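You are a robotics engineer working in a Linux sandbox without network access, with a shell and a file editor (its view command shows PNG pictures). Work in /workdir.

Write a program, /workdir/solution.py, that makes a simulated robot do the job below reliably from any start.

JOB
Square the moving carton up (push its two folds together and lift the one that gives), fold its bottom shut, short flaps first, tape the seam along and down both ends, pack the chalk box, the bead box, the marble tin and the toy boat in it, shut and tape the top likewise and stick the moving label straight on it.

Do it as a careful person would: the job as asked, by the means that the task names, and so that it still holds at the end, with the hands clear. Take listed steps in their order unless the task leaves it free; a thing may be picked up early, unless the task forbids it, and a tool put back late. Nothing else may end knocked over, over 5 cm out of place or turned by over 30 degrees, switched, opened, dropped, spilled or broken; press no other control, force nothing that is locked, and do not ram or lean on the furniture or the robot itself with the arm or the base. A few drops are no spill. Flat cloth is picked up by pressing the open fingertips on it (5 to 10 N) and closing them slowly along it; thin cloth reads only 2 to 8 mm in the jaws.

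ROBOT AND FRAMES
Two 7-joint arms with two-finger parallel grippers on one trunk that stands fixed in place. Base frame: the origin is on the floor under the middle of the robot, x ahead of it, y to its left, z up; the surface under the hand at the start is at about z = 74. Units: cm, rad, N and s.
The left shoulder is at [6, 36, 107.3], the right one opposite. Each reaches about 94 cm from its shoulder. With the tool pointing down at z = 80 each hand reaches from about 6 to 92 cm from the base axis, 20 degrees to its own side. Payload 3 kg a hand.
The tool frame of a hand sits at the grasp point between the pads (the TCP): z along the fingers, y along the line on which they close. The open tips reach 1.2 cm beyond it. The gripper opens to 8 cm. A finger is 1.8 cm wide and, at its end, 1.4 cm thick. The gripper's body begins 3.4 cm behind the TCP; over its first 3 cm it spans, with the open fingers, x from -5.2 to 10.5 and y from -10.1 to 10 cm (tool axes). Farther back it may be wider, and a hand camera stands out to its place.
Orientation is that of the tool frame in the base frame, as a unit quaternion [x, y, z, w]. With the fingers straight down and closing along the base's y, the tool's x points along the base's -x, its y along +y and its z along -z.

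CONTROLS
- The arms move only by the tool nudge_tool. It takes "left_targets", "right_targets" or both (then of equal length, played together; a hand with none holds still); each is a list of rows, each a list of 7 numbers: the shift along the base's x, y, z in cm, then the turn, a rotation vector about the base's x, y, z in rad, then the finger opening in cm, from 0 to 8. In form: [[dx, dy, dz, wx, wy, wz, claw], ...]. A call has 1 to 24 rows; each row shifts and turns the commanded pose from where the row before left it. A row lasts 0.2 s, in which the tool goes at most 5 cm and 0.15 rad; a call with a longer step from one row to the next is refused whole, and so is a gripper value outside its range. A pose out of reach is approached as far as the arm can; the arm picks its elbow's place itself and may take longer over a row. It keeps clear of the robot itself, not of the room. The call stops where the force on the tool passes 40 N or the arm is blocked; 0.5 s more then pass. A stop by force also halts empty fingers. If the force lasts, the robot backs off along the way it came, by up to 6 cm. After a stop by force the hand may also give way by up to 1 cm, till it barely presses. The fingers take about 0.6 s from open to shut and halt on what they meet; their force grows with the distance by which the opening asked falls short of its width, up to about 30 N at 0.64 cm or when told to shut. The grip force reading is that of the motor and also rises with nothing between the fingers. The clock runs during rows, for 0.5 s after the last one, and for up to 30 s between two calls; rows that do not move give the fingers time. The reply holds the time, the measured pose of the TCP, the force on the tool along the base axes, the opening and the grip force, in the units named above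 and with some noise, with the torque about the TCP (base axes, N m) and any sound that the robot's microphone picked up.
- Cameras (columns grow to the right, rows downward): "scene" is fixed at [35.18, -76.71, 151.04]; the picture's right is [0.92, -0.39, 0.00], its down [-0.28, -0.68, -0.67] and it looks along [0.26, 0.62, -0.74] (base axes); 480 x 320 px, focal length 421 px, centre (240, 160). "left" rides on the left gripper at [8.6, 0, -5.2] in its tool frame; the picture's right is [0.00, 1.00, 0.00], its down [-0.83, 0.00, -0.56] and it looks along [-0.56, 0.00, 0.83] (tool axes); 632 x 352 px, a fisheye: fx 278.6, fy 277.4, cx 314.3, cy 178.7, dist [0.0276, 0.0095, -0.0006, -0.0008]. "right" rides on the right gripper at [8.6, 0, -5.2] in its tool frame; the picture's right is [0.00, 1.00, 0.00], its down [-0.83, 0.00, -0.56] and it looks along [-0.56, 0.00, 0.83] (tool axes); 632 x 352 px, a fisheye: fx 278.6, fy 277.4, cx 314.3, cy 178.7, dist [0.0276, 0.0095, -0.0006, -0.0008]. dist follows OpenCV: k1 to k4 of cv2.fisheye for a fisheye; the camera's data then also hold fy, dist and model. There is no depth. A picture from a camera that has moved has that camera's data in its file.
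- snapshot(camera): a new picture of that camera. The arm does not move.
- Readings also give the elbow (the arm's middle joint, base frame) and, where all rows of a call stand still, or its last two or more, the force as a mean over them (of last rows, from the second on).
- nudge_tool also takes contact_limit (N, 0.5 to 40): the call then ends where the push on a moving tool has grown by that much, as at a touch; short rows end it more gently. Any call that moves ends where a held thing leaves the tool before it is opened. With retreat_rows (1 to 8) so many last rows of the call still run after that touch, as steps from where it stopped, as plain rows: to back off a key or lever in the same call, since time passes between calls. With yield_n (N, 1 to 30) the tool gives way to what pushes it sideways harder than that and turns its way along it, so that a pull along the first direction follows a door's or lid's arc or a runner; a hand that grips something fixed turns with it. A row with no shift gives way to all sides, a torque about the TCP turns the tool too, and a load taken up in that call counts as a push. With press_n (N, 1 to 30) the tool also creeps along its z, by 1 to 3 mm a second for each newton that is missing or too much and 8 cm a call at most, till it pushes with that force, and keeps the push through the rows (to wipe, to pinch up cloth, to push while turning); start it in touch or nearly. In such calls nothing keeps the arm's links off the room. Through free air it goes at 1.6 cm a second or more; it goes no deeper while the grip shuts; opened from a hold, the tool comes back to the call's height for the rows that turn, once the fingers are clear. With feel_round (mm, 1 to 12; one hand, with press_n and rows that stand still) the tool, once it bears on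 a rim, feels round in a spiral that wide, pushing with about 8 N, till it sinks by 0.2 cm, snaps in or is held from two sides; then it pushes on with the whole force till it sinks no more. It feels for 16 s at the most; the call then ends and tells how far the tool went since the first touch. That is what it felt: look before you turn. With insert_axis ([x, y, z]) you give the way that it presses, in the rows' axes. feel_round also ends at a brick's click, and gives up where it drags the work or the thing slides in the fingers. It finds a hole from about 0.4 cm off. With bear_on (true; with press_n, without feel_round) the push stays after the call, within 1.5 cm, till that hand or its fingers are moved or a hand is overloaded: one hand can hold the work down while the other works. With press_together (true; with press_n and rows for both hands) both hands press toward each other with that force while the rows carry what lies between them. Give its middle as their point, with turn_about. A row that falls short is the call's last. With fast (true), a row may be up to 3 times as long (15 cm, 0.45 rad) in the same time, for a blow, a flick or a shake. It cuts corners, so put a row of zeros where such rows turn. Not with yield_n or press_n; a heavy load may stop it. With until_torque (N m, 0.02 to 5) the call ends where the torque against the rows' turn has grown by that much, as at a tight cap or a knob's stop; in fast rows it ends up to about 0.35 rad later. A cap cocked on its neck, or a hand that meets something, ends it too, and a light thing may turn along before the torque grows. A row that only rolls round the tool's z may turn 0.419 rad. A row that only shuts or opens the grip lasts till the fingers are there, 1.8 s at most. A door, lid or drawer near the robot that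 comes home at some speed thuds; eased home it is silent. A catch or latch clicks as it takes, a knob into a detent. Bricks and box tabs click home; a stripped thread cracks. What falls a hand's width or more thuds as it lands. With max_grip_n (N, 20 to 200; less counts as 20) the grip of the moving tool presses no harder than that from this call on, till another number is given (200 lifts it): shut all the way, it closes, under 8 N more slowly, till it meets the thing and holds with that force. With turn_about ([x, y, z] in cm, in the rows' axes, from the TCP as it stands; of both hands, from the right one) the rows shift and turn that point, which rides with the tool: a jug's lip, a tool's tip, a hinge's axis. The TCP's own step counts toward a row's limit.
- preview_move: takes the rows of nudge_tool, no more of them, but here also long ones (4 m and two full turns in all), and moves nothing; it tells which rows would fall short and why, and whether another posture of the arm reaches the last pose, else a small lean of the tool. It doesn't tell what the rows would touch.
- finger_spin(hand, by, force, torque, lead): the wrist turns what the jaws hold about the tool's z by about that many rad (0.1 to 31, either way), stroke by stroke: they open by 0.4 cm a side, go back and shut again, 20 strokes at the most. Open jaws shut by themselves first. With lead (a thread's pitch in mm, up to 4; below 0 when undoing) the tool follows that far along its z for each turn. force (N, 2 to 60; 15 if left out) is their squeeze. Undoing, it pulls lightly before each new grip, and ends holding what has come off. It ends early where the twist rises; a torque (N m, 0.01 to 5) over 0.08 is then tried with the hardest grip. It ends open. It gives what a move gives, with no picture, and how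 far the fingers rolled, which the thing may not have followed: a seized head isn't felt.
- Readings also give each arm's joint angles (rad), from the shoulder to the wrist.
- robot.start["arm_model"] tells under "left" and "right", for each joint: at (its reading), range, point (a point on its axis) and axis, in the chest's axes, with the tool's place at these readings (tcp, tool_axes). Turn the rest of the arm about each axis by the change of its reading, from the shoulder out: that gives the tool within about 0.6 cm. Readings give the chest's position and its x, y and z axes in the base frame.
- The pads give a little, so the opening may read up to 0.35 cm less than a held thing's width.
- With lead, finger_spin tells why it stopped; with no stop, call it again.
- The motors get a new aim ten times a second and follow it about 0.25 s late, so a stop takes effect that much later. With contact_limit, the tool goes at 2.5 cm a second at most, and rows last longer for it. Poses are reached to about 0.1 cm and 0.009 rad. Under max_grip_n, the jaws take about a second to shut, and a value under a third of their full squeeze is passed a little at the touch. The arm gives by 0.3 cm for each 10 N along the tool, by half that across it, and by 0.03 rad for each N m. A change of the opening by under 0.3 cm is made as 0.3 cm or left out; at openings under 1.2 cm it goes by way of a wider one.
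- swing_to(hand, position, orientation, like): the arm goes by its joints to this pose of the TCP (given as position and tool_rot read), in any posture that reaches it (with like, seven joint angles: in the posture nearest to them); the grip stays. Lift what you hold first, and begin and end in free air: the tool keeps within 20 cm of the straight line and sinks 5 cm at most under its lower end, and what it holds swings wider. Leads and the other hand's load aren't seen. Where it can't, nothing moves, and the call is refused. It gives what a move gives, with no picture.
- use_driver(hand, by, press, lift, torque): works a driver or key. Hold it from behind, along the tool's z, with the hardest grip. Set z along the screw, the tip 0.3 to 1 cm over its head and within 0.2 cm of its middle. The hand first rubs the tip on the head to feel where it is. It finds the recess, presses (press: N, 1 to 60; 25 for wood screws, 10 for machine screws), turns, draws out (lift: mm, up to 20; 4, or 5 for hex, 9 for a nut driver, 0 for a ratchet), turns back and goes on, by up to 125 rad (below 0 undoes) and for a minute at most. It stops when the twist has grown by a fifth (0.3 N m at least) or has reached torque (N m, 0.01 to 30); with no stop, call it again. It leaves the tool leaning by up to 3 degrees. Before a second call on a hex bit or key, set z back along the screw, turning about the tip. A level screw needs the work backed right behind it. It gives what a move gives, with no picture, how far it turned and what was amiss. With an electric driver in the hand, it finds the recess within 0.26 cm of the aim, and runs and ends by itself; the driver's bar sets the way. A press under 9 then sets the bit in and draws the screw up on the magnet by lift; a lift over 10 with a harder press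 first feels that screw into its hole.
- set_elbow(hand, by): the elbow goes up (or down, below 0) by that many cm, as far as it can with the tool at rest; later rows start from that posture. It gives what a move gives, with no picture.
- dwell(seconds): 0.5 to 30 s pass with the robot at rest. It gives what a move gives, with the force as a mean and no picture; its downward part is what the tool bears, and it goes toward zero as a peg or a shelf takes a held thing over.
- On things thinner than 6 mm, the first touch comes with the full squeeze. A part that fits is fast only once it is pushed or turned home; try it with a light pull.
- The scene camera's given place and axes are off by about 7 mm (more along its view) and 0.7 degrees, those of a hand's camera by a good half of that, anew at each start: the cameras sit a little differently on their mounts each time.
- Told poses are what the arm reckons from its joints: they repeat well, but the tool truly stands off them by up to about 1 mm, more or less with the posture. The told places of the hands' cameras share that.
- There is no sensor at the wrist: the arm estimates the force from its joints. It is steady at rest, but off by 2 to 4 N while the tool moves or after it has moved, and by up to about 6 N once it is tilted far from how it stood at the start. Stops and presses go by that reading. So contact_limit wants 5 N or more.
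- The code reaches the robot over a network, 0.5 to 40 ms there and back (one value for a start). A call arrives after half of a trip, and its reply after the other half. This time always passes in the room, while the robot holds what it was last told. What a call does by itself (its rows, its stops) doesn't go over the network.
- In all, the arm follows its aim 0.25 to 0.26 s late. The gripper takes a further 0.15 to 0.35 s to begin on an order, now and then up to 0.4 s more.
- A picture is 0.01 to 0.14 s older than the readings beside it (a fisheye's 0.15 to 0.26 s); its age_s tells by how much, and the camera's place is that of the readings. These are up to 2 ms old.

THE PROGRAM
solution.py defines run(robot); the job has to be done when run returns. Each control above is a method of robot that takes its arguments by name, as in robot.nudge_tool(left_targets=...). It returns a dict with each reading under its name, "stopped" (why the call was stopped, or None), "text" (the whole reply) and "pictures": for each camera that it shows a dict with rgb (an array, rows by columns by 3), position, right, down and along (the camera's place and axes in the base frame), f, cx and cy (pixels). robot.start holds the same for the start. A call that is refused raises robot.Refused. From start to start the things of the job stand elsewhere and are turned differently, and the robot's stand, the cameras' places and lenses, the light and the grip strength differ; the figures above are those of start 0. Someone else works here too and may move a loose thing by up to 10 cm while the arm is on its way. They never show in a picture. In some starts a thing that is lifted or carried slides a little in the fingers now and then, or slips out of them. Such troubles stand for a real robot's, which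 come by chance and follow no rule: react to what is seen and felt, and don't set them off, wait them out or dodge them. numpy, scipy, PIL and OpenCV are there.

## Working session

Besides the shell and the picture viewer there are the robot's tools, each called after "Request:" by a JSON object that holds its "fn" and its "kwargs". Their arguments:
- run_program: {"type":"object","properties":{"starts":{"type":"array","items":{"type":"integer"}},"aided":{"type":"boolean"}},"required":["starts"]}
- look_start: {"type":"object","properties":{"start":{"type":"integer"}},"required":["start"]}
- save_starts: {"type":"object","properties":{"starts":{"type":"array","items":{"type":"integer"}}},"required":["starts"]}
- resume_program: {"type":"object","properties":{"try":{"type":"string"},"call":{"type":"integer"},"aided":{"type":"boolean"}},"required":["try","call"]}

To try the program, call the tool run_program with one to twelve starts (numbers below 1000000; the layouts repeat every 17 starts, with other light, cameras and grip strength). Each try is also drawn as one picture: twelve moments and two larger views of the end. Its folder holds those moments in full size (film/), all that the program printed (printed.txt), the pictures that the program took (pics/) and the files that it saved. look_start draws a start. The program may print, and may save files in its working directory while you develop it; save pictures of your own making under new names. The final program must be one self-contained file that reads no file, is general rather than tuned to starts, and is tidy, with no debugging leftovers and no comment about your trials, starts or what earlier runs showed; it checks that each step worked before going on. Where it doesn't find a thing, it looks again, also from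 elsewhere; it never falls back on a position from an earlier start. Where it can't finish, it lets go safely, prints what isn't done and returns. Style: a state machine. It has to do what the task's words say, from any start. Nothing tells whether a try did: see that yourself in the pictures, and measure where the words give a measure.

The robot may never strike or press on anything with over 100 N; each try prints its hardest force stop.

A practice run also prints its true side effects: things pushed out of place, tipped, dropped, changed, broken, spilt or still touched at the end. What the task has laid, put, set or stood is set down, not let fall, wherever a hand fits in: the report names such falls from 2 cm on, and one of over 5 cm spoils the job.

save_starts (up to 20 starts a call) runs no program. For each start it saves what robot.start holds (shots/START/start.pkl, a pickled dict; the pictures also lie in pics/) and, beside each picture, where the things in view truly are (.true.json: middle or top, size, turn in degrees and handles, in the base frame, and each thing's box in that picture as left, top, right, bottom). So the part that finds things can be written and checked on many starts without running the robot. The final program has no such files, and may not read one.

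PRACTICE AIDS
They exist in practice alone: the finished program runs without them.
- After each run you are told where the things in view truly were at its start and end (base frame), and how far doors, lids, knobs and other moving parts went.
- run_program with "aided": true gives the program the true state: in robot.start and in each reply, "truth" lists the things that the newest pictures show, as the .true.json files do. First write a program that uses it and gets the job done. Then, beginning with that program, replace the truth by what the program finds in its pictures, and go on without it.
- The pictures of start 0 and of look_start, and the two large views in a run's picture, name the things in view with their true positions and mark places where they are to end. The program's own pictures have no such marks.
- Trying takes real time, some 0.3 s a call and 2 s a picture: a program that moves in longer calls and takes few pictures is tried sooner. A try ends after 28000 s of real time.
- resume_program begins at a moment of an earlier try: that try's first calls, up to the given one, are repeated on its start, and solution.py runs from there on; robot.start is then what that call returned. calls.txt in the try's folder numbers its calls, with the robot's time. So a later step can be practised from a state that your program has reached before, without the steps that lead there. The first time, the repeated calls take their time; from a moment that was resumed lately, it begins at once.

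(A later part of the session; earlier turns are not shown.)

```bash
cd /workdir; cat src/b_kin.py src/c_arms.py src/z_dev.py dev/mk.sh
```

```text
# ---------------------------------------------------------------- arm kinematics (the left arm mirrors the right)

JOINT_LOW = vec(-2.86, -1.73, -2.86, 0.1, -2.86, -0.58, -3.65)
JOINT_HIGH = vec(2.86, 1.73, 2.86, 3.04, 2.86, 3.12, 2.08)
SHOULDER = vec(6, -36, 107.3)
UPPER_ARM, FOREARM, WRIST = vec(8.25, 0, 31.6), vec(-8.25, 0, 38.4), vec(-8.8, 0, 20.7)
MIRROR = {LEFT: vec(1, -1, 1), RIGHT: vec(1, 1, 1)}
HAND_POINTS = np.array([[0, 0, 1.2], [0, 10, -3.4], [0, -10, -3.4], [11, 0, -5], [0, 0, -14]])


def mirrored(hand, pose):
    m = MIRROR[hand]
    return pose[0] * m, pose[1] * np.outer(m, m)


def about_z(q):
    c, s, o = np.cos(q), np.sin(q), np.zeros_like(q)
    return np.moveaxis(np.array([[c, -s, o], [s, c, o], [o, o, o + 1]]), (0, 1), (-2, -1))


def about_y(q):
    c, s, o = np.cos(q), np.sin(q), np.zeros_like(q)
    return np.moveaxis(np.array([[c, o, s], [o, o + 1, o], [-s, o, c]]), (0, 1), (-2, -1))


def forward(q):
    """Tool position and orientation, elbow, wrist and link orientations of the right arm."""
    links = [about_z(q[..., 0])]
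    for i, about in enumerate((about_y, about_z, about_y, about_z, about_y, about_z), 1):
        links.append(links[-1] @ about(q[..., i]))
    elbow = SHOULDER + links[2] @ UPPER_ARM
    wrist = elbow + links[3] @ FOREARM
    return wrist + links[5] @ WRIST, links[6], elbow, wrist, links


def postures(hand, pose, samples=160):
    """The postures that reach a pose with the second joint positive, over the range of the last joint."""
    p, axes = mirrored(hand, pose)
    q7 = np.linspace(JOINT_LOW[6], JOINT_HIGH[6], samples)
    link6 = axes @ about_z(-q7)
    wrist = p - SHOULDER - link6 @ WRIST
    upper, fore = np.linalg.norm(UPPER_ARM), np.linalg.norm(FOREARM)
    found = []
    with np.errstate(invalid="ignore", divide="ignore"):
        q4 = 0.467 + np.arccos(((wrist ** 2).sum(1) - upper ** 2 - fore ** 2) / (2 * upper * fore))
        in4, in6 = about_y(-q4) @ UPPER_ARM + FOREARM, np.einsum("nji,nj->ni", link6, wrist)
        roll = np.arcsin(-in6[:, 1] / in4[:, 0])
        for q5 in (roll, (2 * np.pi - roll) % (2 * np.pi) - np.pi):
            q6 = np.arctan2(in4[:, 0] * np.cos(q5), in4[:, 2]) - np.arctan2(in6[:, 0], in6[:, 2])
            q6 = (q6 + 2) % (2 * np.pi) - 2
            m = link6 @ about_y(-q6) @ about_z(-q5) @ about_y(-q4)
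            found.append(np.stack([np.arctan2(m[:, 1, 2], m[:, 0, 2]), np.arccos(m[:, 2, 2]),
                                   np.arctan2(m[:, 2, 1], -m[:, 2, 0]), q4, q5, q6, q7], 1))
        q = np.concatenate(found)
        return q[((q > JOINT_LOW) & (q < JOINT_HIGH)).all(1)]


def ease(q):
    """How far a posture is from the joints' ends, the table, the other arm's base and an upright upper arm."""
    _, _, elbow, wrist, _ = forward(q)
    other_base = np.linalg.norm(wrist[..., :2] - vec(6, 36), axis=-1)
    return np.minimum.reduce([np.minimum(q - JOINT_LOW, JOINT_HIGH - q).min(-1), (elbow[..., 2] - 96) / 30,
                              (wrist[..., 2] - 83) / 20, (other_base - 18) / 20, (-14 - elbow[..., 1]) / 30,
                              q[..., 1] - 0.1])


def follow(hand, q, poses):
    """The least ease on the way, and the last posture, of arms that follow poses with the least joint motion."""
    worst = ease(q)
    for pose in dense(poses, 3, 0.12):
        p, axes = mirrored(hand, pose)
        for last in (False, False, True):
            tcp, now, elbow, wrist, links = forward(q)
            error = np.c_[(p - tcp) / 30, Rotation.from_matrix(axes @ now.transpose(0, 2, 1)).as_rotvec()]
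            if last:
                worst = np.minimum(worst, ease(q) - 20 * np.linalg.norm(error, axis=1))
                break
            axis = np.stack([link[..., 1 if i % 2 else 2] for i, link in enumerate(links)], 1)
            origin = np.stack([elbow * 0 + SHOULDER] * 3 + [elbow, wrist, wrist, tcp], 1)
            jt = np.concatenate([np.cross(axis, tcp[:, None] - origin) / 30, axis], 2)
            q = q + (jt @ np.linalg.solve(jt.transpose(0, 2, 1) @ jt + 1e-4 * np.eye(6), error[..., None]))[..., 0]
    return worst, q


def body_points(hand, q, load=None):
    tcp, axes, elbow, wrist, _ = forward(q)
    points = (HAND_POINTS if load is None else np.r_[HAND_POINTS, load]) * MIRROR[hand]
    points = tcp[..., None, :] + np.einsum("...ij,nj->...ni", axes, points)
    return np.concatenate([points, np.stack([elbow, (elbow + wrist) / 2, wrist], -2)], -2) * MIRROR[hand]


def joint_path(hand, poses, link=0.3):
    """One posture for each of closely spaced poses, where the elbow and wrist may shift freely on the way."""
    found = [postures(hand, pose, 240) for pose in poses]
    if not all(len(q) for q in found):
        return None
    stage = np.concatenate([np.full(len(q), i) for i, q in enumerate(found)])
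    q = np.concatenate(found)
    room = ease(q)
    pairs = cKDTree(np.c_[q, stage * link * 0.6]).query_pairs(link * 1.2, output_type="ndarray")
    pairs = pairs[(np.abs(np.diff(stage[pairs], axis=1))[:, 0] <= 1) & (room[pairs].min(1) > 0.03)]
    cost = (np.linalg.norm(q[pairs[:, 0]] - q[pairs[:, 1]], axis=1) + 0.02) * (1 + (0.3 / room[pairs].min(1)) ** 2)
    total, before, _ = dijkstra(coo_matrix((cost, pairs.T), (len(q),) * 2), False, np.flatnonzero(stage == 0),
                                return_predecessors=True, min_only=True)
    ends = np.flatnonzero(stage == len(poses) - 1)
    node = ends[np.argmin(total[ends])]
    if not np.isfinite(total[node]):
        return None
    path = {}
    while node >= 0:
        path[stage[node]] = q[node]
        node = before[node]
    return [path[i] for i in range(len(poses))]


# ---------------------------------------------------------------- moving the arms

class Arms:
    """Keeps the commanded poses and the newest readings, and turns lists of poses into rows."""

    def __init__(self, robot):
        self.robot = robot
        self.readings = dict(robot.start)
        self.heard = ""
        self.aim = {hand: self.pose(hand) for hand in HANDS}
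        self.claw = {hand: float(np.clip(self.opening(hand), 0, 8)) for hand in HANDS}

    def call(self, name, **arguments):
        reply = getattr(self.robot, name)(**arguments)
        self.readings.update(reply)
        self.heard += " " + str(reply.get("heard") or "")
        return reply

    def pose(self, hand):
        return (np.array(self.readings[hand + "_position"], float),
                Rotation.from_quat(self.readings[hand + "_tool_rot"]).as_matrix())

    def force(self, hand):
        return np.array(self.readings[hand + "_force"], float)

    def opening(self, hand):
        return float(self.readings[hand + "_opening"])

    def joints(self, hand):
        return np.array(self.readings[hand + "_joint angles"], float)

    def shifted(self, hand, shift):
        return self.aim[hand][0] + shift, self.aim[hand][1]

    def rows(self, ways, step, angle):
        """Rows for ways, each a list of (position, orientation[, opening]); their n-th poses are reached together."""
        out = {hand: [] for hand in ways}
        at = {hand: (*self.aim[hand], self.claw[hand]) for hand in ways}
        for i in range(max(map(len, ways.values()))):
            goal = {hand: (*way[i], at[hand][2])[:3] if i < len(way) else at[hand] for hand, way in ways.items()}
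            legs = {hand: np.r_[goal[hand][0] - at[hand][0],
                                Rotation.from_matrix(goal[hand][1] @ at[hand][1].T).as_rotvec()] for hand in ways}
            n = max(1, *(int(np.ceil(max(np.linalg.norm(leg[:3]) / step, np.linalg.norm(leg[3:]) / angle) - 1e-6))
                         for leg in legs.values()))
            for hand, leg in legs.items():
                out[hand] += [[*map(float, leg / n), float(goal[hand][2])]] * n
            at = goal
        return out

    def move(self, ways, step=4.8, angle=0.145, hold=0, strict=True, **options):
        """Plays the ways. Returns whether they ran to their end; if strict, anything else is trouble."""
        rows = self.rows(ways, step, angle)
        rows = {hand: r + [[0.0] * 6 + r[-1][6:]] * hold for hand, r in rows.items()}
        for first in range(0, len(next(iter(rows.values()))), 24):
            part = {hand: r[first:first + 24] for hand, r in rows.items()}
            reply = self.call("nudge_tool", **{hand + "_targets": r for hand, r in part.items()}, **options)
            short = bool(reply["stopped"]) or "out of reach" in reply["text"]
            for hand, r in part.items():
                self.claw[hand] = r[-1][6]
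                p, axes = self.aim[hand]
                for row in r:
                    p, axes = p + row[:3], Rotation.from_rotvec(row[3:6]).as_matrix() @ axes
                self.aim[hand] = self.pose(hand) if short or "press_n" in options else (p, axes)
            if short:
                if strict:
                    raise Trouble("a move ended early (%s)" % (reply["stopped"] or "out of reach"))
                return False
        return True

    def shift(self, shifts, **options):
        return self.move({hand: [self.shifted(hand, d)] for hand, d in shifts.items()}, **options)

    def grip(self, openings, **options):
        return self.move({hand: [(*self.aim[hand], c)] for hand, c in openings.items()}, **options)

    def swing(self, hand, pose, like):
        try:
            reply = self.call("swing_to", hand=hand, position=list(map(float, pose[0])), like=list(map(float, like)),
                              orientation=list(map(float, Rotation.from_matrix(pose[1]).as_quat())))
        except self.robot.Refused as refusal:
            raise Trouble("the %s arm found no way (%s)" % (hand, refusal)) from None
        self.aim[hand] = self.pose(hand)
        if reply["stopped"]:
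            raise Trouble("the %s arm was stopped on its way" % hand)

    def route(self, hand, goal, floor, load=None):
        """Swings to a posture, by way of another one where that keeps the arm over the floor and off the other."""
        now, other = self.joints(hand), RIGHT if hand == LEFT else LEFT
        spread = np.random.default_rng(0).normal(size=(400, 7)) * np.linspace(0, 1.2, 400)[:, None]
        via = np.clip((now + goal) / 2 + spread, JOINT_LOW + 0.1, JOINT_HIGH - 0.1)
        share = np.linspace(0, 1, 12)[:, None, None]
        points = body_points(hand, np.concatenate([now + share * (via - now), via + share * (goal - via)]), load)
        apart = np.linalg.norm(points[..., None, :] - body_points(other, self.joints(other)), axis=-1).min(-1)
        room = np.stack([points[..., 2] - floor, apart - 16, np.hypot(points[..., 0], points[..., 1]) - 22], -1)
        lack = np.maximum(0, np.minimum(0, np.minimum(room[0], room[-1])) - room).max((0, 2, 3))
        travel = np.linalg.norm(np.diff(points[:, :, 0], axis=0), axis=-1).sum(0)
        best = np.argmin(lack + np.linalg.norm(via - now, axis=1) + np.linalg.norm(goal - via, axis=1) + 0.03 * travel)
        for first, last in ((now, via[best]), (via[best], goal)) if best > 20 else ((now, goal),):
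            n = int(np.ceil(np.abs(last - first).max() / 1.7))
            for q in np.linspace(first, last, n + 1)[1:]:
                self.swing(hand, mirrored(hand, forward(q)[:2]), q)

    def enter(self, plans, floor=98.0, load=None):
        """Takes each hand through free air to the first of its poses, in a posture that can follow the others."""
        direct = {}
        for hand, poses in plans.items():
            now, choices = self.joints(hand), postures(hand, poses[0])
            if not len(choices):
                raise Trouble("a place is out of the %s arm's reach" % hand)
            room = follow(hand, choices, poses)[0]
            if follow(hand, now[None], [self.aim[hand], *poses])[0][0] > min(0.15, room.max() - 0.05):
                direct[hand] = poses[:1]
            else:
                worth = np.minimum(room, 0.4) - 0.03 * np.abs(choices - now).sum(1)
                self.route(hand, choices[np.argmax(worth)], floor, load)
        if direct:
            self.move(direct)

    def picture(self, camera):
        return self.call("snapshot", camera=camera)["pictures"][camera]


# ---- dev only
import pickle, json, time, traceback
np.set_printoptions(precision=1, suppress=True, linewidth=220)
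_log=open('log.txt','w')
def log(*a): _log.write(' '.join(str(x) for x in a)+'\n'); _log.flush()
TRUTH={}; NCALL=[0]; QUIET=[False]
def _f(v): return '['+' '.join('%.1f'%x for x in v)+']'
_call=Arms.call
def _logged(self,name,**kw):
    try: rep=_call(self,name,**kw)
    except Exception as e: log('REFUSED',name,e); raise
    NCALL[0]+=1
    if name=='snapshot':
        for t in rep.get('truth') or []: TRUTH[t['name']]=dict(t,n=NCALL[0])
        return rep
    hs=[h for h in HANDS if h+'_targets' in kw or kw.get('hand')==h]
    ex=[l for l in rep['text'].split('\n') if not l.startswith(('t:','left_','right_','chest','left joints','right joints','stops so far'))]
    if not QUIET[0] or ex and not ex[0].startswith('heard'):
        log('#%d %.0fs%s'%(NCALL[0],rep['t'],' sw' if name=='swing_to' else ''),*['%s%s F%s o%.1f q%s'%(h[0].upper(),_f(self.pose(h)[0]),_f(self.force(h)),self.opening(h),_f(self.joints(h))) for h in hs],' | '.join(ex)[:200])
    return rep
Arms.call=_logged
def snap(arms,cam,name):
    pic=arms.picture(cam); tr=arms.readings.get('truth')
    pickle.dump({'pic':pic,'truth':tr,'state':{k:v for k,v in arms.readings.items() if k.startswith(('left','right','t'))and k!='truth'}},open(name+'.pkl','wb')); cv2.imwrite(name+'.png',pic['rgb'][:,:,::-1]); return pic
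def tell(*keys):
    for n,t in TRUTH.items():
        if any(k in n for k in keys) and t['n']==NCALL[0]: log('   T',n,{k:v for k,v in t.items() if k in('centre','top','yaw','tilt','now','handles')})
def angles():
    c=TRUTH.get('moving carton')
    log('   A',' '.join('%s=%.0f'%(''.join(w[0] for w in n.split()[2:]),t['now']) for n,t in sorted(TRUTH.items()) if 'now' in t and t['n']>=NCALL[0]-1), c and (c['centre'],c['yaw'],c['tilt']))
#!/bin/bash
cd /workdir; cat src/[a-y]_*.py src/z_dev.py "$@" > solution.py; python3 -m py_compile solution.py
```

```bash
cd /workdir; cat dev/base.py dev/g.py dev/tools.py dev/lay.py dev/lg.sh dev/mont.py; cat dev/e1.py
```

```text
import numpy as np, cv2, pickle, json
from scipy.spatial.transform import Rotation as Rot
np.set_printoptions(precision=2, suppress=True, linewidth=200)
_log=open('log.txt','w')
def print(*a): _log.write(' '.join(str(x) for x in a)+'\n'); _log.flush()
DOWN = np.diag([-1.0, 1.0, -1.0])
def V(*a): return np.array(a, float)
def unit(v): v=np.asarray(v,float); return v/np.linalg.norm(v)
def rot(axis, deg): return Rot.from_rotvec(unit(axis)*np.radians(deg)).as_matrix()
def Rx(d): return rot([1,0,0],d)
def Ry(d): return rot([0,1,0],d)
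def Rz(d): return rot([0,0,1],d)
def frame(z, y=None, x=None):
    z=unit(z)
    if y is not None:
        y=unit(np.asarray(y,float)-z*np.dot(y,z)); x=np.cross(y,z)
    else:
        x=unit(np.asarray(x,float)-z*np.dot(x,z)); y=np.cross(z,x)
    return np.column_stack([x,y,z])
L,R='left','right'
class Bot:
    def __init__(s, robot):
        s.r=robot; s.last=dict(robot.start); s.n=-1; s.said=-1; s.showq=False
        s.claw={h: min(8.0,max(0.0,s.last[h+'_opening'])) for h in (L,R)}
        s.truth={}
        s.take(robot.start); s.cp={}; s.cR={}; s.sync(L); s.sync(R)
    def sync(s,h): s.cp[h]=s.p(h); s.cR[h]=s.R(h)
    def take(s, rep):
        s.last.update(rep); s.rep=rep; s.n+=1
        for t in (rep.get('truth') or []):
            if isinstance(t,dict): s.truth[t['name']]=t
        return rep
    def p(s,h): return np.array(s.last[h+'_position'],float)
    def R(s,h): return Rot.from_quat(s.last[h+'_tool_rot']).as_matrix()
    def F(s,h): return np.array(s.last[h+'_force'],float)
    def rows(s,h,way,step,turn):
        p,Rm,c=s.cp[h],s.cR[h],s.claw[h]; segs=[]
        for w in way:
            q=p if w[0] is None else np.asarray(w[0],float); Q=Rm if len(w)<2 or w[1] is None else w[1]
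            d=c if len(w)<3 or w[2] is None else w[2]
            rv=Rot.from_matrix(Q@Rm.T).as_rotvec()
            n=max(1,int(np.ceil(max(np.linalg.norm(q-p)/step,np.linalg.norm(rv)/turn))))
            segs.append((q-p,rv,d,n)); p,Rm,c=q,Q,d
        return segs
    def go(s, ways, step=4.0, turn=0.14, hold=0, log=True, **kw):
        segs={h:s.rows(h,w,step,turn) for h,w in ways.items()}
        m=max(len(x) for x in segs.values()); out={h:[] for h in segs}
        for i in range(m):
            n=max(x[i][3] for x in segs.values() if i<len(x))
            for h,x in segs.items():
                if i<len(x): dp,rv,c,_=x[i]
                else: dp,rv,c=np.zeros(3),np.zeros(3),x[-1][2]
                out[h]+= [[*map(float,dp/n),*map(float,rv/n),float(c)]]*n
        for h in out: out[h]+=[[0,0,0,0,0,0,out[h][-1][6]]]*hold
        N=len(next(iter(out.values())))
        for a in range(0,N,24):
            rep=s.take(s.r.nudge_tool(**{h+'_targets':r[a:a+24] for h,r in out.items()},**kw))
            loose=rep['stopped'] or 'out of reach' in rep['text'] or 'press_n' in kw or 'yield_n' in kw
            for h in out:
                s.claw[h]=out[h][a:a+24][-1][6]
                for r in out[h][a:a+24]:
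                    s.cp[h]=s.cp[h]+r[:3]; s.cR[h]=Rot.from_rotvec(r[3:6]).as_matrix()@s.cR[h]
                if loose: s.sync(h)
            if rep['stopped']: break
        if log: s.log(list(ways))
        return rep
    def move(s,h,p=None,Rm=None,c=None,**kw): return s.go({h:[(p,Rm,c)]},**kw)
    def by(s,h,d,**kw): return s.move(h,s.cp[h]+np.asarray(d,float),**kw)
    def grip(s,h,c,**kw): return s.move(h,None,None,c,**kw)
    def swing(s,h,p,Rm,like=None):
        kw={} if like is None else {'like':list(map(float,like))}
        rep=s.take(s.r.swing_to(hand=h,position=list(map(float,p)),orientation=list(map(float,Rot.from_matrix(Rm).as_quat())),**kw)); s.sync(h); s.log([h]); return rep
    def log(s,hs):
        f=lambda v:'['+' '.join('%.1f'%x for x in v)+']'
        print('#%d'%s.n,' '.join('%s%s e%s F%s o%.1f%s'%(h[0].upper(),f(s.p(h)),f(s.p(h)-s.cp[h]),f(s.F(h)),s.last[h+'_opening'],(' q'+f(s.last[h+'_joint angles'])) if s.showq else '') for h in hs))
        extra=[l for l in s.rep['text'].split('\n') if not l.startswith(('t:','left_','right_','chest','left joints','right joints','stops so far'))]
        if extra and s.said!=s.n: print('   ',' | '.join(extra)[:170]); s.said=s.n
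    def snap(s,c,name=None):
        rep=s.take(s.r.snapshot(camera=c)); pic=rep['pictures'][c]
        if name:
            cv2.imwrite(name+'.png',pic['rgb'][:,:,::-1]); pickle.dump({'pic':pic,'state':{k:v for k,v in s.last.items() if k not in('pictures',)}},open(name+'.pkl','wb'))
        return pic
    def ang(s,cam='scene',name=None):
        s.truth={}; s.snap(cam,name)
        c=s.truth.get('moving carton')
        print('   A',' '.join('%s=%.1f'%(''.join(w[0] for w in n.split()[2:]),t['now']) for n,t in sorted(s.truth.items()) if 'now' in t and abs(t['now'])>0.9), c and (c['centre'],c['yaw'],c['tilt']))
    def tell(s,*keys):
        for n,t in s.truth.items():
            if any(k in n for k in keys): print('   T',n,{k:v for k,v in t.items() if k not in('name','box','moves','shut_open')})
CAM=V(8.6,0,-5.2); CAMR=np.column_stack([[0,1,0],unit([-0.827,0,-0.562]),unit([-0.562,0,0.827])])
def look_pose(eye, target, up):
    a=unit(np.asarray(target,float)-eye); C=frame(a,y=up); Rm=C@CAMR.T
    return np.asarray(eye,float)-Rm@CAM, Rm
def project(pic, P):
    P=np.asarray(P,float); d=P-pic['position']; x,y,z=d@pic['right'],d@pic['down'],d@pic['along']
    if pic.get('model')=='fisheye':
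        r=np.hypot(x,y)+1e-9; th=np.arctan2(r,z); k=pic['dist']; t2=th*th
        s=th*(1+t2*(k[0]+t2*(k[1]+t2*(k[2]+t2*k[3]))))/r
        return np.stack([pic['cx']+pic['f']*s*x, pic['cy']+pic['fy']*s*y],-1)
    return np.stack([pic['cx']+pic['f']*x/z, pic['cy']+pic.get('fy',pic['f'])*y/z],-1)
def ray(pic, uv):
    uv=np.asarray(uv,float); a=(uv[...,0]-pic['cx'])/pic['f']; b=(uv[...,1]-pic['cy'])/pic.get('fy',pic['f'])
    if pic.get('model')=='fisheye':
        rd=np.hypot(a,b)+1e-12; th=rd.copy(); k=pic['dist']
        for _ in range(8):
            t2=th*th; th=rd/(1+t2*(k[0]+t2*(k[1]+t2*(k[2]+t2*k[3]))))
        a,b,c=a*np.sin(th)/rd,b*np.sin(th)/rd,np.cos(th)
    else: c=np.ones_like(a)
    d=a[...,None]*pic['right']+b[...,None]*pic['down']+c[...,None]*pic['along']
    return d/np.linalg.norm(d,axis=-1,keepdims=True)
def on_z(pic,uv,z):
    d=ray(pic,uv); return pic['position']+d*((z-pic['position'][2])/d[...,2])[...,None]
def axis_turn(a,t):
    K=np.array([[0,-a[2],a[1]],[a[2],0,-a[0]],[-a[1],a[0],0]]); return np.eye(3)+np.sin(t)*K+(1-np.cos(t))*K@K
class Kin:
    def __init__(s,m,chest=(0,0,107.3)):
        s.q0=np.array(m['at']); s.lo,s.hi=np.array(m['range']).T; s.pt=np.array(m['point'])+chest
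        s.ax=np.array([unit(a) for a in m['axis']]); s.tcp=np.array(m['tcp'])+chest
        s.R0=Rot.from_matrix(np.array(m['tool_axes']).T).as_matrix()
    def fk(s,q):
        Rm=np.eye(3); t=np.zeros(3); P=np.zeros((7,3)); A=np.zeros((7,3))
        for i in range(7):
            P[i]=Rm@s.pt[i]+t; A[i]=Rm@s.ax[i]; Q=axis_turn(s.ax[i],q[i]-s.q0[i])
            t=Rm@(s.pt[i]-Q@s.pt[i])+t; Rm=Rm@Q
        return Rm@s.tcp+t,Rm@s.R0,P,A
    def ik(s,p,Rm,q,it=60,centre=0.0):
        q=np.array(q,float)
        for k in range(it):
            x,X,P,A=s.fk(q); e=np.r_[(p-x)/30,Rot.from_matrix(Rm@X.T).as_rotvec()]; n=np.linalg.norm(e)
            if n<2e-3 and (centre==0 or k>it-8): return q
            J=np.vstack([np.cross(A,x-P).T/30,A.T]); Ji=J.T@np.linalg.inv(J@J.T+2e-3*np.eye(6))
            dq=Ji@(e*min(1,0.4/max(n,1e-9)))
            if centre and k<=it-8:
                g=np.maximum(0,0.6-(q-s.lo))-np.maximum(0,0.6-(s.hi-q)); dq+=centre*(g-Ji@(J@g))
            q=np.clip(q+dq,s.lo+0.02,s.hi-0.02)
        return None
    def margin(s,q): return float(np.min(np.minimum(q-s.lo,s.hi-q)))
    def follow(s,poses,q,centre=0.3):
        out=[]
        for p,Rm in poses:
            q=s.ik(p,Rm,q,20,centre)
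            if q is None: return None
            out.append(q)
        return np.array(out)
def gun(roller,t,n,phi,flip=False,pitch=0):
    gz=np.cross(-n,-t); G=rot(gz,-phi)@np.column_stack([-n,-t,gz])
    return roller-G@V(19.05,-3.3,0), G@Ry(-pitch)@(Rz(180) if flip else np.eye(3))@DOWN
UP=V(0,0,1)
def press_pose(P,n,u,tau):
    t=np.radians(tau); Rm=frame(-n*np.cos(t)+u*np.sin(t),x=n*np.sin(t)+u*np.cos(t))
    return P-Rm@V(-.9*np.sign(tau),0,1.2),Rm
def carton(b,cam='scene',name=None):
    b.ang(cam,name); b.tell('carton inside')
QLO=V(-2.86,-1.73,-2.86,0.1,-2.86,-0.58,-3.65); QHI=V(2.86,1.73,2.86,3.04,2.86,3.12,2.08)
SH=V(6,-36,107.3); MIR={L:V(1,-1,1),R:V(1,1,1)}
def mirror(h,p,Rm): m=MIR[h]; return p*m,Rm*np.outer(m,m)
def _rz(a):
    c,s=np.cos(a),np.sin(a); o=np.zeros_like(c); return np.moveaxis(np.array([[c,-s,o],[s,c,o],[o,o,o+1]]),(0,1),(-2,-1))
def _ry(a):
    c,s=np.cos(a),np.sin(a); o=np.zeros_like(c); return np.moveaxis(np.array([[c,o,s],[o,o+1,o],[-s,o,c]]),(0,1),(-2,-1))
ELB,FORE,TOOL=V(8.25,0,31.6),V(-8.25,0,38.4),V(-8.8,0,20.7)
def all_ik(h,p,Rm,n=120):
    p,Rm=mirror(h,p,Rm); q7=np.linspace(QLO[6],QHI[6],n); R6=Rm@_rz(-q7); W=p-SH-R6@TOOL
    c=((W*W).sum(1)-ELB@ELB-FORE@FORE)/(2*np.linalg.norm(ELB)*np.linalg.norm(FORE))
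    with np.errstate(invalid='ignore',divide='ignore'):
        q4=.467+np.arccos(c); W4=_ry(-q4)@ELB+FORE; W6=np.einsum('nji,nj->ni',R6,W); s5=np.arcsin(-W6[:,1]/W4[:,0]); out=[]
        for q5 in (s5,(2*np.pi-s5)%(2*np.pi)-np.pi):
            q6=(np.arctan2(W4[:,0]*np.cos(q5),W4[:,2])-np.arctan2(W6[:,0],W6[:,2])+2)%(2*np.pi)-2
            R3=R6@_ry(-q6)@_rz(-q5)@_ry(-q4)
            for sg in (1,):
                out.append(np.stack([np.arctan2(sg*R3[:,1,2],sg*R3[:,0,2]),sg*np.arccos(R3[:,2,2]),np.arctan2(sg*R3[:,2,1],-sg*R3[:,2,0]),q4,q5,q6,q7],1))
        Q=np.concatenate(out); return Q[((Q>QLO)&(Q<QHI)).all(1)]
def fk(q):
    q=np.asarray(q,float); R1=_rz(q[...,0]); R2=R1@_ry(q[...,1]); R3=R2@_rz(q[...,2]); R4=R3@_ry(q[...,3]); R5=R4@_rz(q[...,4]); R6=R5@_ry(q[...,5])
    E=SH+R3@ELB; W=E+R4@FORE; return W+R6@TOOL,R6@_rz(q[...,6]),E,W,(R1,R2,R3,R4,R5,R6)
def margin(Q): return np.minimum(Q-QLO,QHI-Q).min(-1)
def dense(poses,step=4,turn=.25):
    out=[poses[0][:2]]
    for a,b in zip(poses,poses[1:]):
        p,A,q,B=a[0],a[1],b[0],b[1]
        rv=Rot.from_matrix(B@A.T).as_rotvec(); n=max(1,int(np.ceil(max(np.linalg.norm(q-p)/step,np.linalg.norm(rv)/turn))))
        out+=[(p+(q-p)*i/n,Rot.from_rotvec(rv*i/n).as_matrix()@A) for i in range(1,n+1)]
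    return out
def follow(h,Q,poses):
    """Joint paths (steps x N x 7) that the arm takes along the poses from the postures Q, and their worst miss."""
    out=[]; miss=np.zeros(len(Q))
    for p,Rm in dense(poses,3,.12):
        p,Rm=mirror(h,p,Rm)
        for it in range(3):
            x,X,E,W,(R1,R2,R3,R4,R5,R6)=fk(Q)
            e=np.c_[(p-x)/30,Rot.from_matrix(Rm@X.transpose(0,2,1)).as_rotvec()]
            if it==2: miss=np.maximum(miss,np.linalg.norm(e,axis=1)); break
            A=np.stack([R1[...,2],R2[...,1],R3[...,2],R4[...,1],R5[...,2],R6[...,1],R6[...,2]],1); S=np.broadcast_to(SH,E.shape)
            Jt=np.concatenate([np.cross(A,x[:,None]-np.stack([S,S,S,E,W,W,x],1))/30,A],2)
            Q=Q+(Jt@np.linalg.solve(Jt.transpose(0,2,1)@Jt+1e-4*np.eye(6),e[...,None]))[...,0]
        out.append(Q)
    return np.array(out),miss
def postures(h,poses,n=120):
    Q=all_ik(h,*poses[0][:2],n)
    if not len(Q): return None
    T,miss=follow(h,Q,poses); m=margin(T).min(0)-20*miss
    _,_,E,W,_=fk(T); side=-1
    low=np.minimum(E[...,2].min(0)-92,W[...,2].min(0)-86)/20; inner=((side*E[...,1]).min(0)-18)/20
    score=np.minimum(np.minimum(m,low),inner); o=np.argsort(-score)
    return score[o],T[:,o]
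HAND=np.array([[0,0,1.2],[0,10,-3.4],[0,-10,-3.4],[11,0,-5],[0,0,-14]])
GUNPTS=np.array([[19,-3.3,0],[8,8,0],[-10,0,0]])@Ry(-21)@DOWN
def body_points(h,Q,load=None):
    x,X,E,W,_=fk(Q); T=(HAND if load is None else np.r_[HAND,load])*MIR[h]
    P=x[...,None,:]+np.einsum('...ij,nj->...ni',X,T)
    return np.concatenate([P,np.stack([E,(E+W)/2,W],-2)],-2)*MIR[h]
def route(b,h,goal,load=None,floor=104):
    q=np.array(b.last[h+'_joint angles']); o=L if h==R else R; other=body_points(o,np.array(b.last[o+'_joint angles']))
    via=np.clip((q+goal)/2+np.random.default_rng(0).normal(size=(400,7))*np.linspace(0,1.2,400)[:,None],QLO+.1,QHI-.1)
    t=np.linspace(0,1,12)[:,None,None]; Q=np.concatenate([q+t*(via-q),via+t*(goal-via)]); P=body_points(h,Q,load)
    gap=np.linalg.norm(P[...,None,:]-other,axis=-1).min(-1)-16
    c=np.stack([P[...,2]-floor,gap,np.maximum(np.hypot(P[...,0],P[...,1])-22,P[...,2]-130)],-1)
    bad=np.maximum(0,np.minimum(0,np.minimum(c[0],c[-1]))-c).max((0,2,3))
    cost=bad+np.linalg.norm(via-q,axis=1)+np.linalg.norm(goal-via,axis=1)+.03*np.linalg.norm(np.diff(P[:,:,0],axis=0),axis=-1).sum(0)
    i=np.argmin(cost); print('   route',h,'bad %.1f'%bad[i],i,via[i]); out=[]
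    for a,z in ((q,via[i]),(via[i],goal)) if i else ((q,goal),):
        n=int(np.ceil(np.abs(z-a).max()/.9)); out+=[a+(z-a)*k/n for k in range(1,n+1)]
    return out
def enter(b,h,poses,load=None,floor=104):
    s,T=postures(h,poses); q=np.array(b.last[h+'_joint angles'])
    i=np.argmax(np.minimum(s,.4)-.03*np.abs(T[0]-q).sum(1)); print('   plan',h,'%.2f'%s[i],T[0,i],T[-1,i])
    for q in route(b,h,T[0,i],load,floor):
        x,X=mirror(h,*fk(q)[:2]); b.swing(h,x,X,like=q)
def fold_pose(P,n,th,r,lean=0,side=None):
    """Shut fingers against the outside of a flap (crease middle P, outward n) folded th degrees inward."""
    t,l=np.radians(th),np.radians(lean); d=-n*np.sin(t)+UP*np.cos(t); m=n*np.cos(t)+UP*np.sin(t)
    Rm=frame(-UP*np.cos(l)-n*np.sin(l),x=n*np.cos(l)-UP*np.sin(l))
    if th+lean<0: c=V(-.9,0,1.2-(7.4-r)); C=P+7.4*d+.35*m
    else: c=V(-.9 if th+lean<90 else .9,0,1.2); C=P+r*d+.35*m
    return C-Rm@c,Rm
def box_frame(b):
    t=b.truth; c=t['moving carton']
    print('   C',c['centre'],c['yaw'],c['tilt'])
def stroke(O,A,psi=(8,14,45,62),pitch=21):
    g=lambda a,z,ps:gun(O+a*A+z*UP,A,UP,-ps,pitch=pitch)
    return [g(-17,12,psi[0]),g(-16,0,psi[0]),g(-12.65,-6,psi[0]),g(-12.65,0,psi[0]),g(-11,1.3,psi[1]),g(-4,1.3,psi[1]),g(11,1.3,psi[2]),g(12.65,0,psi[3]),g(12.65,-6,psi[3]),g(12.65,-6,40),g(16,0,40)]
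from scipy.spatial import cKDTree
from scipy.sparse import coo_matrix
from scipy.sparse.csgraph import dijkstra
def comfort(Q):
    x,X,E,W,_=fk(Q); ob=V(6,36)
    c=np.minimum(np.linalg.norm(W[...,:2]-ob,axis=-1),np.linalg.norm(E[...,:2]-ob,axis=-1))
    return np.minimum.reduce([margin(Q),(E[...,2]-86)/20,(W[...,2]-82)/20,(c-18)/20])
def joint_path(h,P,n=240,link=.3):
    """Postures (index of pose, joints) along the poses, free to move in the null space."""
    Qs=[all_ik(h,p,Rm,n) for p,Rm in P]
    idx=np.concatenate([np.full(len(q),i) for i,q in enumerate(Qs)]); Q=np.concatenate(Qs); s=comfort(Q)
    pr=cKDTree(np.c_[Q,idx*link*.6]).query_pairs(link*1.2,output_type='ndarray')
    pr=pr[np.abs(idx[pr[:,0]]-idx[pr[:,1]])<=1]; w=np.minimum(s[pr[:,0]],s[pr[:,1]]); pr,w=pr[w>.03],w[w>.03]
    d=np.linalg.norm(Q[pr[:,0]]-Q[pr[:,1]],axis=1)
    G=coo_matrix(((d+.02)*(1+(.3/w)**2),pr.T),(len(Q),)*2)
    d,pre,_=dijkstra(G,False,np.flatnonzero(idx==0),return_predecessors=True,min_only=True)
    e=np.flatnonzero(idx==len(P)-1); j=e[np.argmin(d[e])]; out=[]
    if not np.isfinite(d[j]): return None
    while j>=0: out.append((idx[j],Q[j])); j=pre[j]
    return out[::-1]
A=unit([-1,1,0]); B=unit([1,1,0]); O=V(52.35,-1.4,92.05)
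W=lambda a,bb,z:O+a*A+bb*B+z*UP
g=lambda a,z,ps:gun(O+a*A+z*UP,A,UP,-ps,pitch=27,flip=True)
def track(p1=-65,p2=85,d=5.5):
    w=[(-16,-d,p1,180),(-12.65,-d,p1,180),(-12.65,-d*.66,p1,180),(-12.65,-d*.33,p1,180)]
    w+=[(-11.35+1.3*np.cos(np.radians(t)),1.3*np.sin(np.radians(t)),np.interp(t,[90,180],[-5,p1]),t) for t in np.linspace(180,90,12)]
    w+=[(a,1.3,10+a*15/11.35,90) for a in np.linspace(-11.35,11.35,13)[1:]]
    w+=[(11.35+1.3*np.cos(np.radians(t)),1.3*np.sin(np.radians(t)),np.interp(t,[0,90],[p2,25]),t) for t in np.linspace(90,0,12)[1:]]
    w+=[(12.65,-d*k/3,p2,0) for k in (1,2,3)]
    return w
def extra(b): return [l for l in b.rep['text'].split('\n') if not l.startswith(('t:','left_','right_','chest','left joints','right joints','stops so far'))] or ''
def swingq(b,h,p,Rm,q):
    b.take(b.r.swing_to(hand=h,position=list(map(float,p)),orientation=list(map(float,Rot.from_matrix(Rm).as_quat())),like=list(map(float,q)))); b.sync(h)
GUNPTS=np.array([[19,-3.3,0],[8,8,0],[-10,0,0]])@Ry(-27)@Rz(180)@DOWN
def roller(b,cam=R):
    b.truth={}; b.snap(cam); t=b.truth['red tape gun']; c=V(*t['centre']); d=c-V(*t['handles'][0]); tcp=b.p(R)
    ang=np.arctan2(d@UP,d@A)+np.arctan2(1.67,9.4); x=A*np.cos(ang)+UP*np.sin(ang); y=np.cross(np.cross(UP,A),x)
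    P=c+14.05*x-4.97*y-O; gp=c-5*x-1.67*y-tcp
    return 'roller a%.1f b%.1f z%.1f ps%.1f slip %s'%(P@A,P@B,P[2],-90-np.degrees(ang),gp.round(1))
import sys,glob,os; sys.path.insert(0,'/workdir/dev')
_cwd=os.getcwd(); os.chdir('/workdir/tmp')
from base import *
os.chdir(_cwd)
from builtins import print
def rundir(d): return sorted(glob.glob('/workdir/runs/*'),key=os.path.getmtime)[-1] if d=='last' else glob.glob('/workdir/runs/%s_*'%d)[0]
def load(d,n): return pickle.load(open(rundir(d)+'/'+n+'.pkl','rb'))
def ortho(pic,o,u,v,ur,vr,res,grid=1):
    U,W=np.meshgrid(np.arange(ur[0],ur[1],1/res),np.arange(vr[1],vr[0],-1/res))
    P=np.asarray(o,float)+U[...,None]*np.asarray(u,float)+W[...,None]*np.asarray(v,float)
    uv=project(pic,P).astype(np.float32); im=cv2.remap(pic['rgb'][:,:,::-1].copy(),uv[...,0],uv[...,1],cv2.INTER_CUBIC)
    if grid:
        ov=im.copy()
        for a in np.arange(np.ceil(ur[0]/grid)*grid,ur[1],grid):
            x=int(round((a-ur[0])*res)); cv2.line(ov,(x,0),(x,im.shape[0]),(255,255,0),1); cv2.putText(im,'%g'%a,(x+1,10),0,0.35,(255,0,0),1); cv2.putText(ov,'%g'%a,(x+1,10),0,0.35,(255,0,0),1)
        for a in np.arange(np.ceil(vr[0]/grid)*grid,vr[1],grid):
            y=int(round((vr[1]-a)*res)); cv2.line(ov,(0,y),(im.shape[1],y),(255,255,0),1); cv2.putText(im,'%g'%a,(0,y-1),0,0.35,(255,0,0),1); cv2.putText(ov,'%g'%a,(0,y-1),0,0.35,(255,0,0),1)
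        im=cv2.addWeighted(im,0.75,ov,0.25,0)
    return im
def tri(obs):
    A=np.zeros((3,3)); B=np.zeros(3)
    for pic,uv in obs:
        d=ray(pic,np.array(uv,float)); M=np.eye(3)-np.outer(d,d); A+=M; B+=M@pic['position']
    return np.linalg.solve(A,B)
def save(im): cv2.imwrite('/workdir/tmp/m.png',im); print(im.shape)
_st=pickle.load(open('/workdir/shots/0/start.pkl','rb'))
KIN={h:Kin(_st['arm_model'][h]) for h in (L,R)}
def explore(h,poses,n=30,seed=0,show=6):
    k=KIN[h]; rng=np.random.default_rng(seed); poses=dense(poses); res=[]
    for i in range(n):
        q=k.q0 if i==0 else rng.uniform(k.lo,k.hi)*0.7+0.3*k.q0
        q=k.ik(*poses[0],q,80,0.3)
        if q is None: continue
        Q=k.follow(poses,q)
        if Q is None: continue
        P=np.array([k.fk(x)[2] for x in Q])
        res.append((min(k.margin(x) for x in Q),Q[0],Q[-1],P[:,3,2].min(),P[:,4,2].min(),P[0,3]))
    res.sort(key=lambda r:-r[0]); seen=[]
    for r in res:
        if any(np.abs(r[1]-s).max()<0.5 for s in seen): continue
        seen.append(r[1]); print('m%.2f'%r[0],r[1],'->',r[2],'minz elbow %.0f wrist %.0f'%r[3:5],'elbow',r[5].round())
        if len(seen)>=show: break
    if not res: print('none')
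def gun(roller,t,n,phi,flip=False,pitch=0):
    gz=np.cross(-n,-t); G=rot(gz,-phi)@np.column_stack([-n,-t,gz])
    return roller-G@V(19.05,-3.3,0), G@Ry(-pitch)@(Rz(180) if flip else np.eye(3))@DOWN
def show(tag,h,poses,k=1):
    r=postures(h,poses)
    if r is None: print(tag,h,'none'); return
    s,T=r; seen=[]
    for i in range(len(s)):
        if any(np.abs(T[0,i]-x).max()<1.2 for x in seen): continue
        seen.append(T[0,i]); _,_,E,W,_=fk(T[:,i]); f=lambda v:'['+' '.join('%4.1f'%x for x in v)+']'
        print(tag,h[0],'s%5.2f'%s[i],f(T[0,i]),'->',f(T[-1,i]),'E',E[0].round(),E[-1].round(),'Wz %.0f'%W[:,2].min())
        if len(seen)>=k: break
from tools import *
def things(s):
    T={}
    for f in glob.glob('/workdir/shots/%d/pics/*.true.json'%s):
        for t in json.load(open(f))['things']: T[t['name']]=t
    return T
if __name__=='__main__':
  ims=[]
  for s in range(17):
    T=things(s); st=pickle.load(open('/workdir/shots/%d/start.pkl'%s,'rb')); k=2.0
    im=ortho(st['pictures']['scene'],V(0,0,74),V(0,-1,0),V(1,0,0),(-75,80),(25,115),k,grid=0)
    px=lambda p:(int((75-p[1])*k),int((115-p[0])*k))
    def box(c,yaw,lo,hi,col):
        M=Rz(yaw); cv2.polylines(im,[np.array([px(V(*c)+M@V(x,y,0)) for x,y in ((lo[0],lo[1]),(hi[0],lo[1]),(hi[0],hi[1]),(lo[0],hi[1]))])],True,col,1)
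    for n,t in T.items():
        if n=='moving carton': box(t['centre'],t['yaw'],(-11,-12.5),(26,12.5),(255,0,0))
        elif 'size' in t and 'centre' in t: h=np.array(t['size'][:2])/2; box(t['centre'],t['yaw'],-h,h,(0,0,255))
    cv2.putText(im,str(s),(3,14),0,.5,(0,255,0),2); ims.append(im)
    print(s,{n.split()[-2][:3]+n.split()[-1][:3]:(*t['centre'][:2],t['yaw']) for n,t in T.items() if 'yaw' in t and 'centre' in t and any(w in n for w in('board','gun','leaflet')) or n=='moving carton'})
  ims+=[ims[0]*0]*3; save(np.vstack([np.hstack(ims[i:i+4]) for i in range(0,20,4)]))
#!/bin/bash
d=$(ls -d /workdir/runs/*/ | sort | tail -1); cat $d/log.txt | cut -c1-220 | tail -${1:-200}
import cv2,numpy as np,sys,glob,os
# usage: mont.py rundir cols scale name[:flip][@x0,y0,x1,y1] ...
d=sys.argv[1]
if not os.path.isdir(d): d=sorted(glob.glob('/workdir/runs/*'),key=os.path.getmtime)[-1] if d=='last' else glob.glob('/workdir/runs/%s_*'%d)[0]
cols=int(sys.argv[2]); sc=float(sys.argv[3]); ims=[]
for n in sys.argv[4:]:
    crop=None
    if '@' in n: n,c=n.split('@'); crop=list(map(int,c.split(',')))
    fl=n.endswith(':f'); n=n.split(':')[0]
    for f in sorted(glob.glob(os.path.join(d,n+'.png'))):
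        im=cv2.imread(f)
        if crop: im=im[crop[1]:crop[3],crop[0]:crop[2]]
        if fl: im=im[::-1,::-1]
        im=cv2.resize(im,None,fx=sc,fy=sc,interpolation=cv2.INTER_CUBIC if sc>1 else cv2.INTER_AREA)
        cv2.putText(im,os.path.basename(f)[:-4],(4,16),0,0.55,(255,255,0),1,cv2.LINE_AA); ims.append(im)
H=max(i.shape[0] for i in ims); W=max(i.shape[1] for i in ims); rows=-(-len(ims)//cols)
out=np.zeros((rows*H,cols*W,3),np.uint8)
for k,i in enumerate(ims): out[k//cols*H:k//cols*H+i.shape[0],k%cols*W:k%cols*W+i.shape[1]]=i
cv2.imwrite('/workdir/tmp/m.png',out); print(d,out.shape)
def run(robot):
    m=Arms(robot); X,Y=vec(1,0,0),vec(0,1,0)
    for t in robot.start.get('truth') or []: TRUTH[t['name']]=dict(t,n=0)
    pickle.dump(robot.start,open('start.pkl','wb'))
    P1={LEFT:(vec(42,25,112),leaning(-X,-12)),RIGHT:(vec(42,-25,112),leaning(-X,-12))}
    P2={LEFT:(vec(60,22,112),leaning(Y,-20)),RIGHT:(vec(60,-22,112),leaning(-Y,-20))}
    m.enter({h:[P1[h],P2[h]] for h in HANDS})
    for h in HANDS: snap(m,h,h[0]+'1')
    m.move({h:[P2[h]] for h in HANDS})
    for h in HANDS: snap(m,h,h[0]+'2')
    c=TRUTH['moving carton']; F=Place(*c['centre'][:2],c['yaw']).moved(7.5); angles()
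    G=Place(F.x-4,F.y,F.yaw+np.clip(-90-F.yaw,-12,12))
    P=lambda F,z:(F(0,0,z+1.2),leaning(-F.b),8)
    m.move({LEFT:[(vec(52,38,112),leaning(Y))],RIGHT:[P(F,14)]}); m.move({RIGHT:[P(F,2)]})
    m.move({RIGHT:[P(F,.55)]},step=.4,hold=2)
    m.move({RIGHT:[P(G,.55)]},step=1,angle=.06,hold=2)
    m.move({RIGHT:[P(G,25)]}); snap(m,RIGHT,'r3'); angles(); log('wanted',G(-7.5),G.yaw)
```

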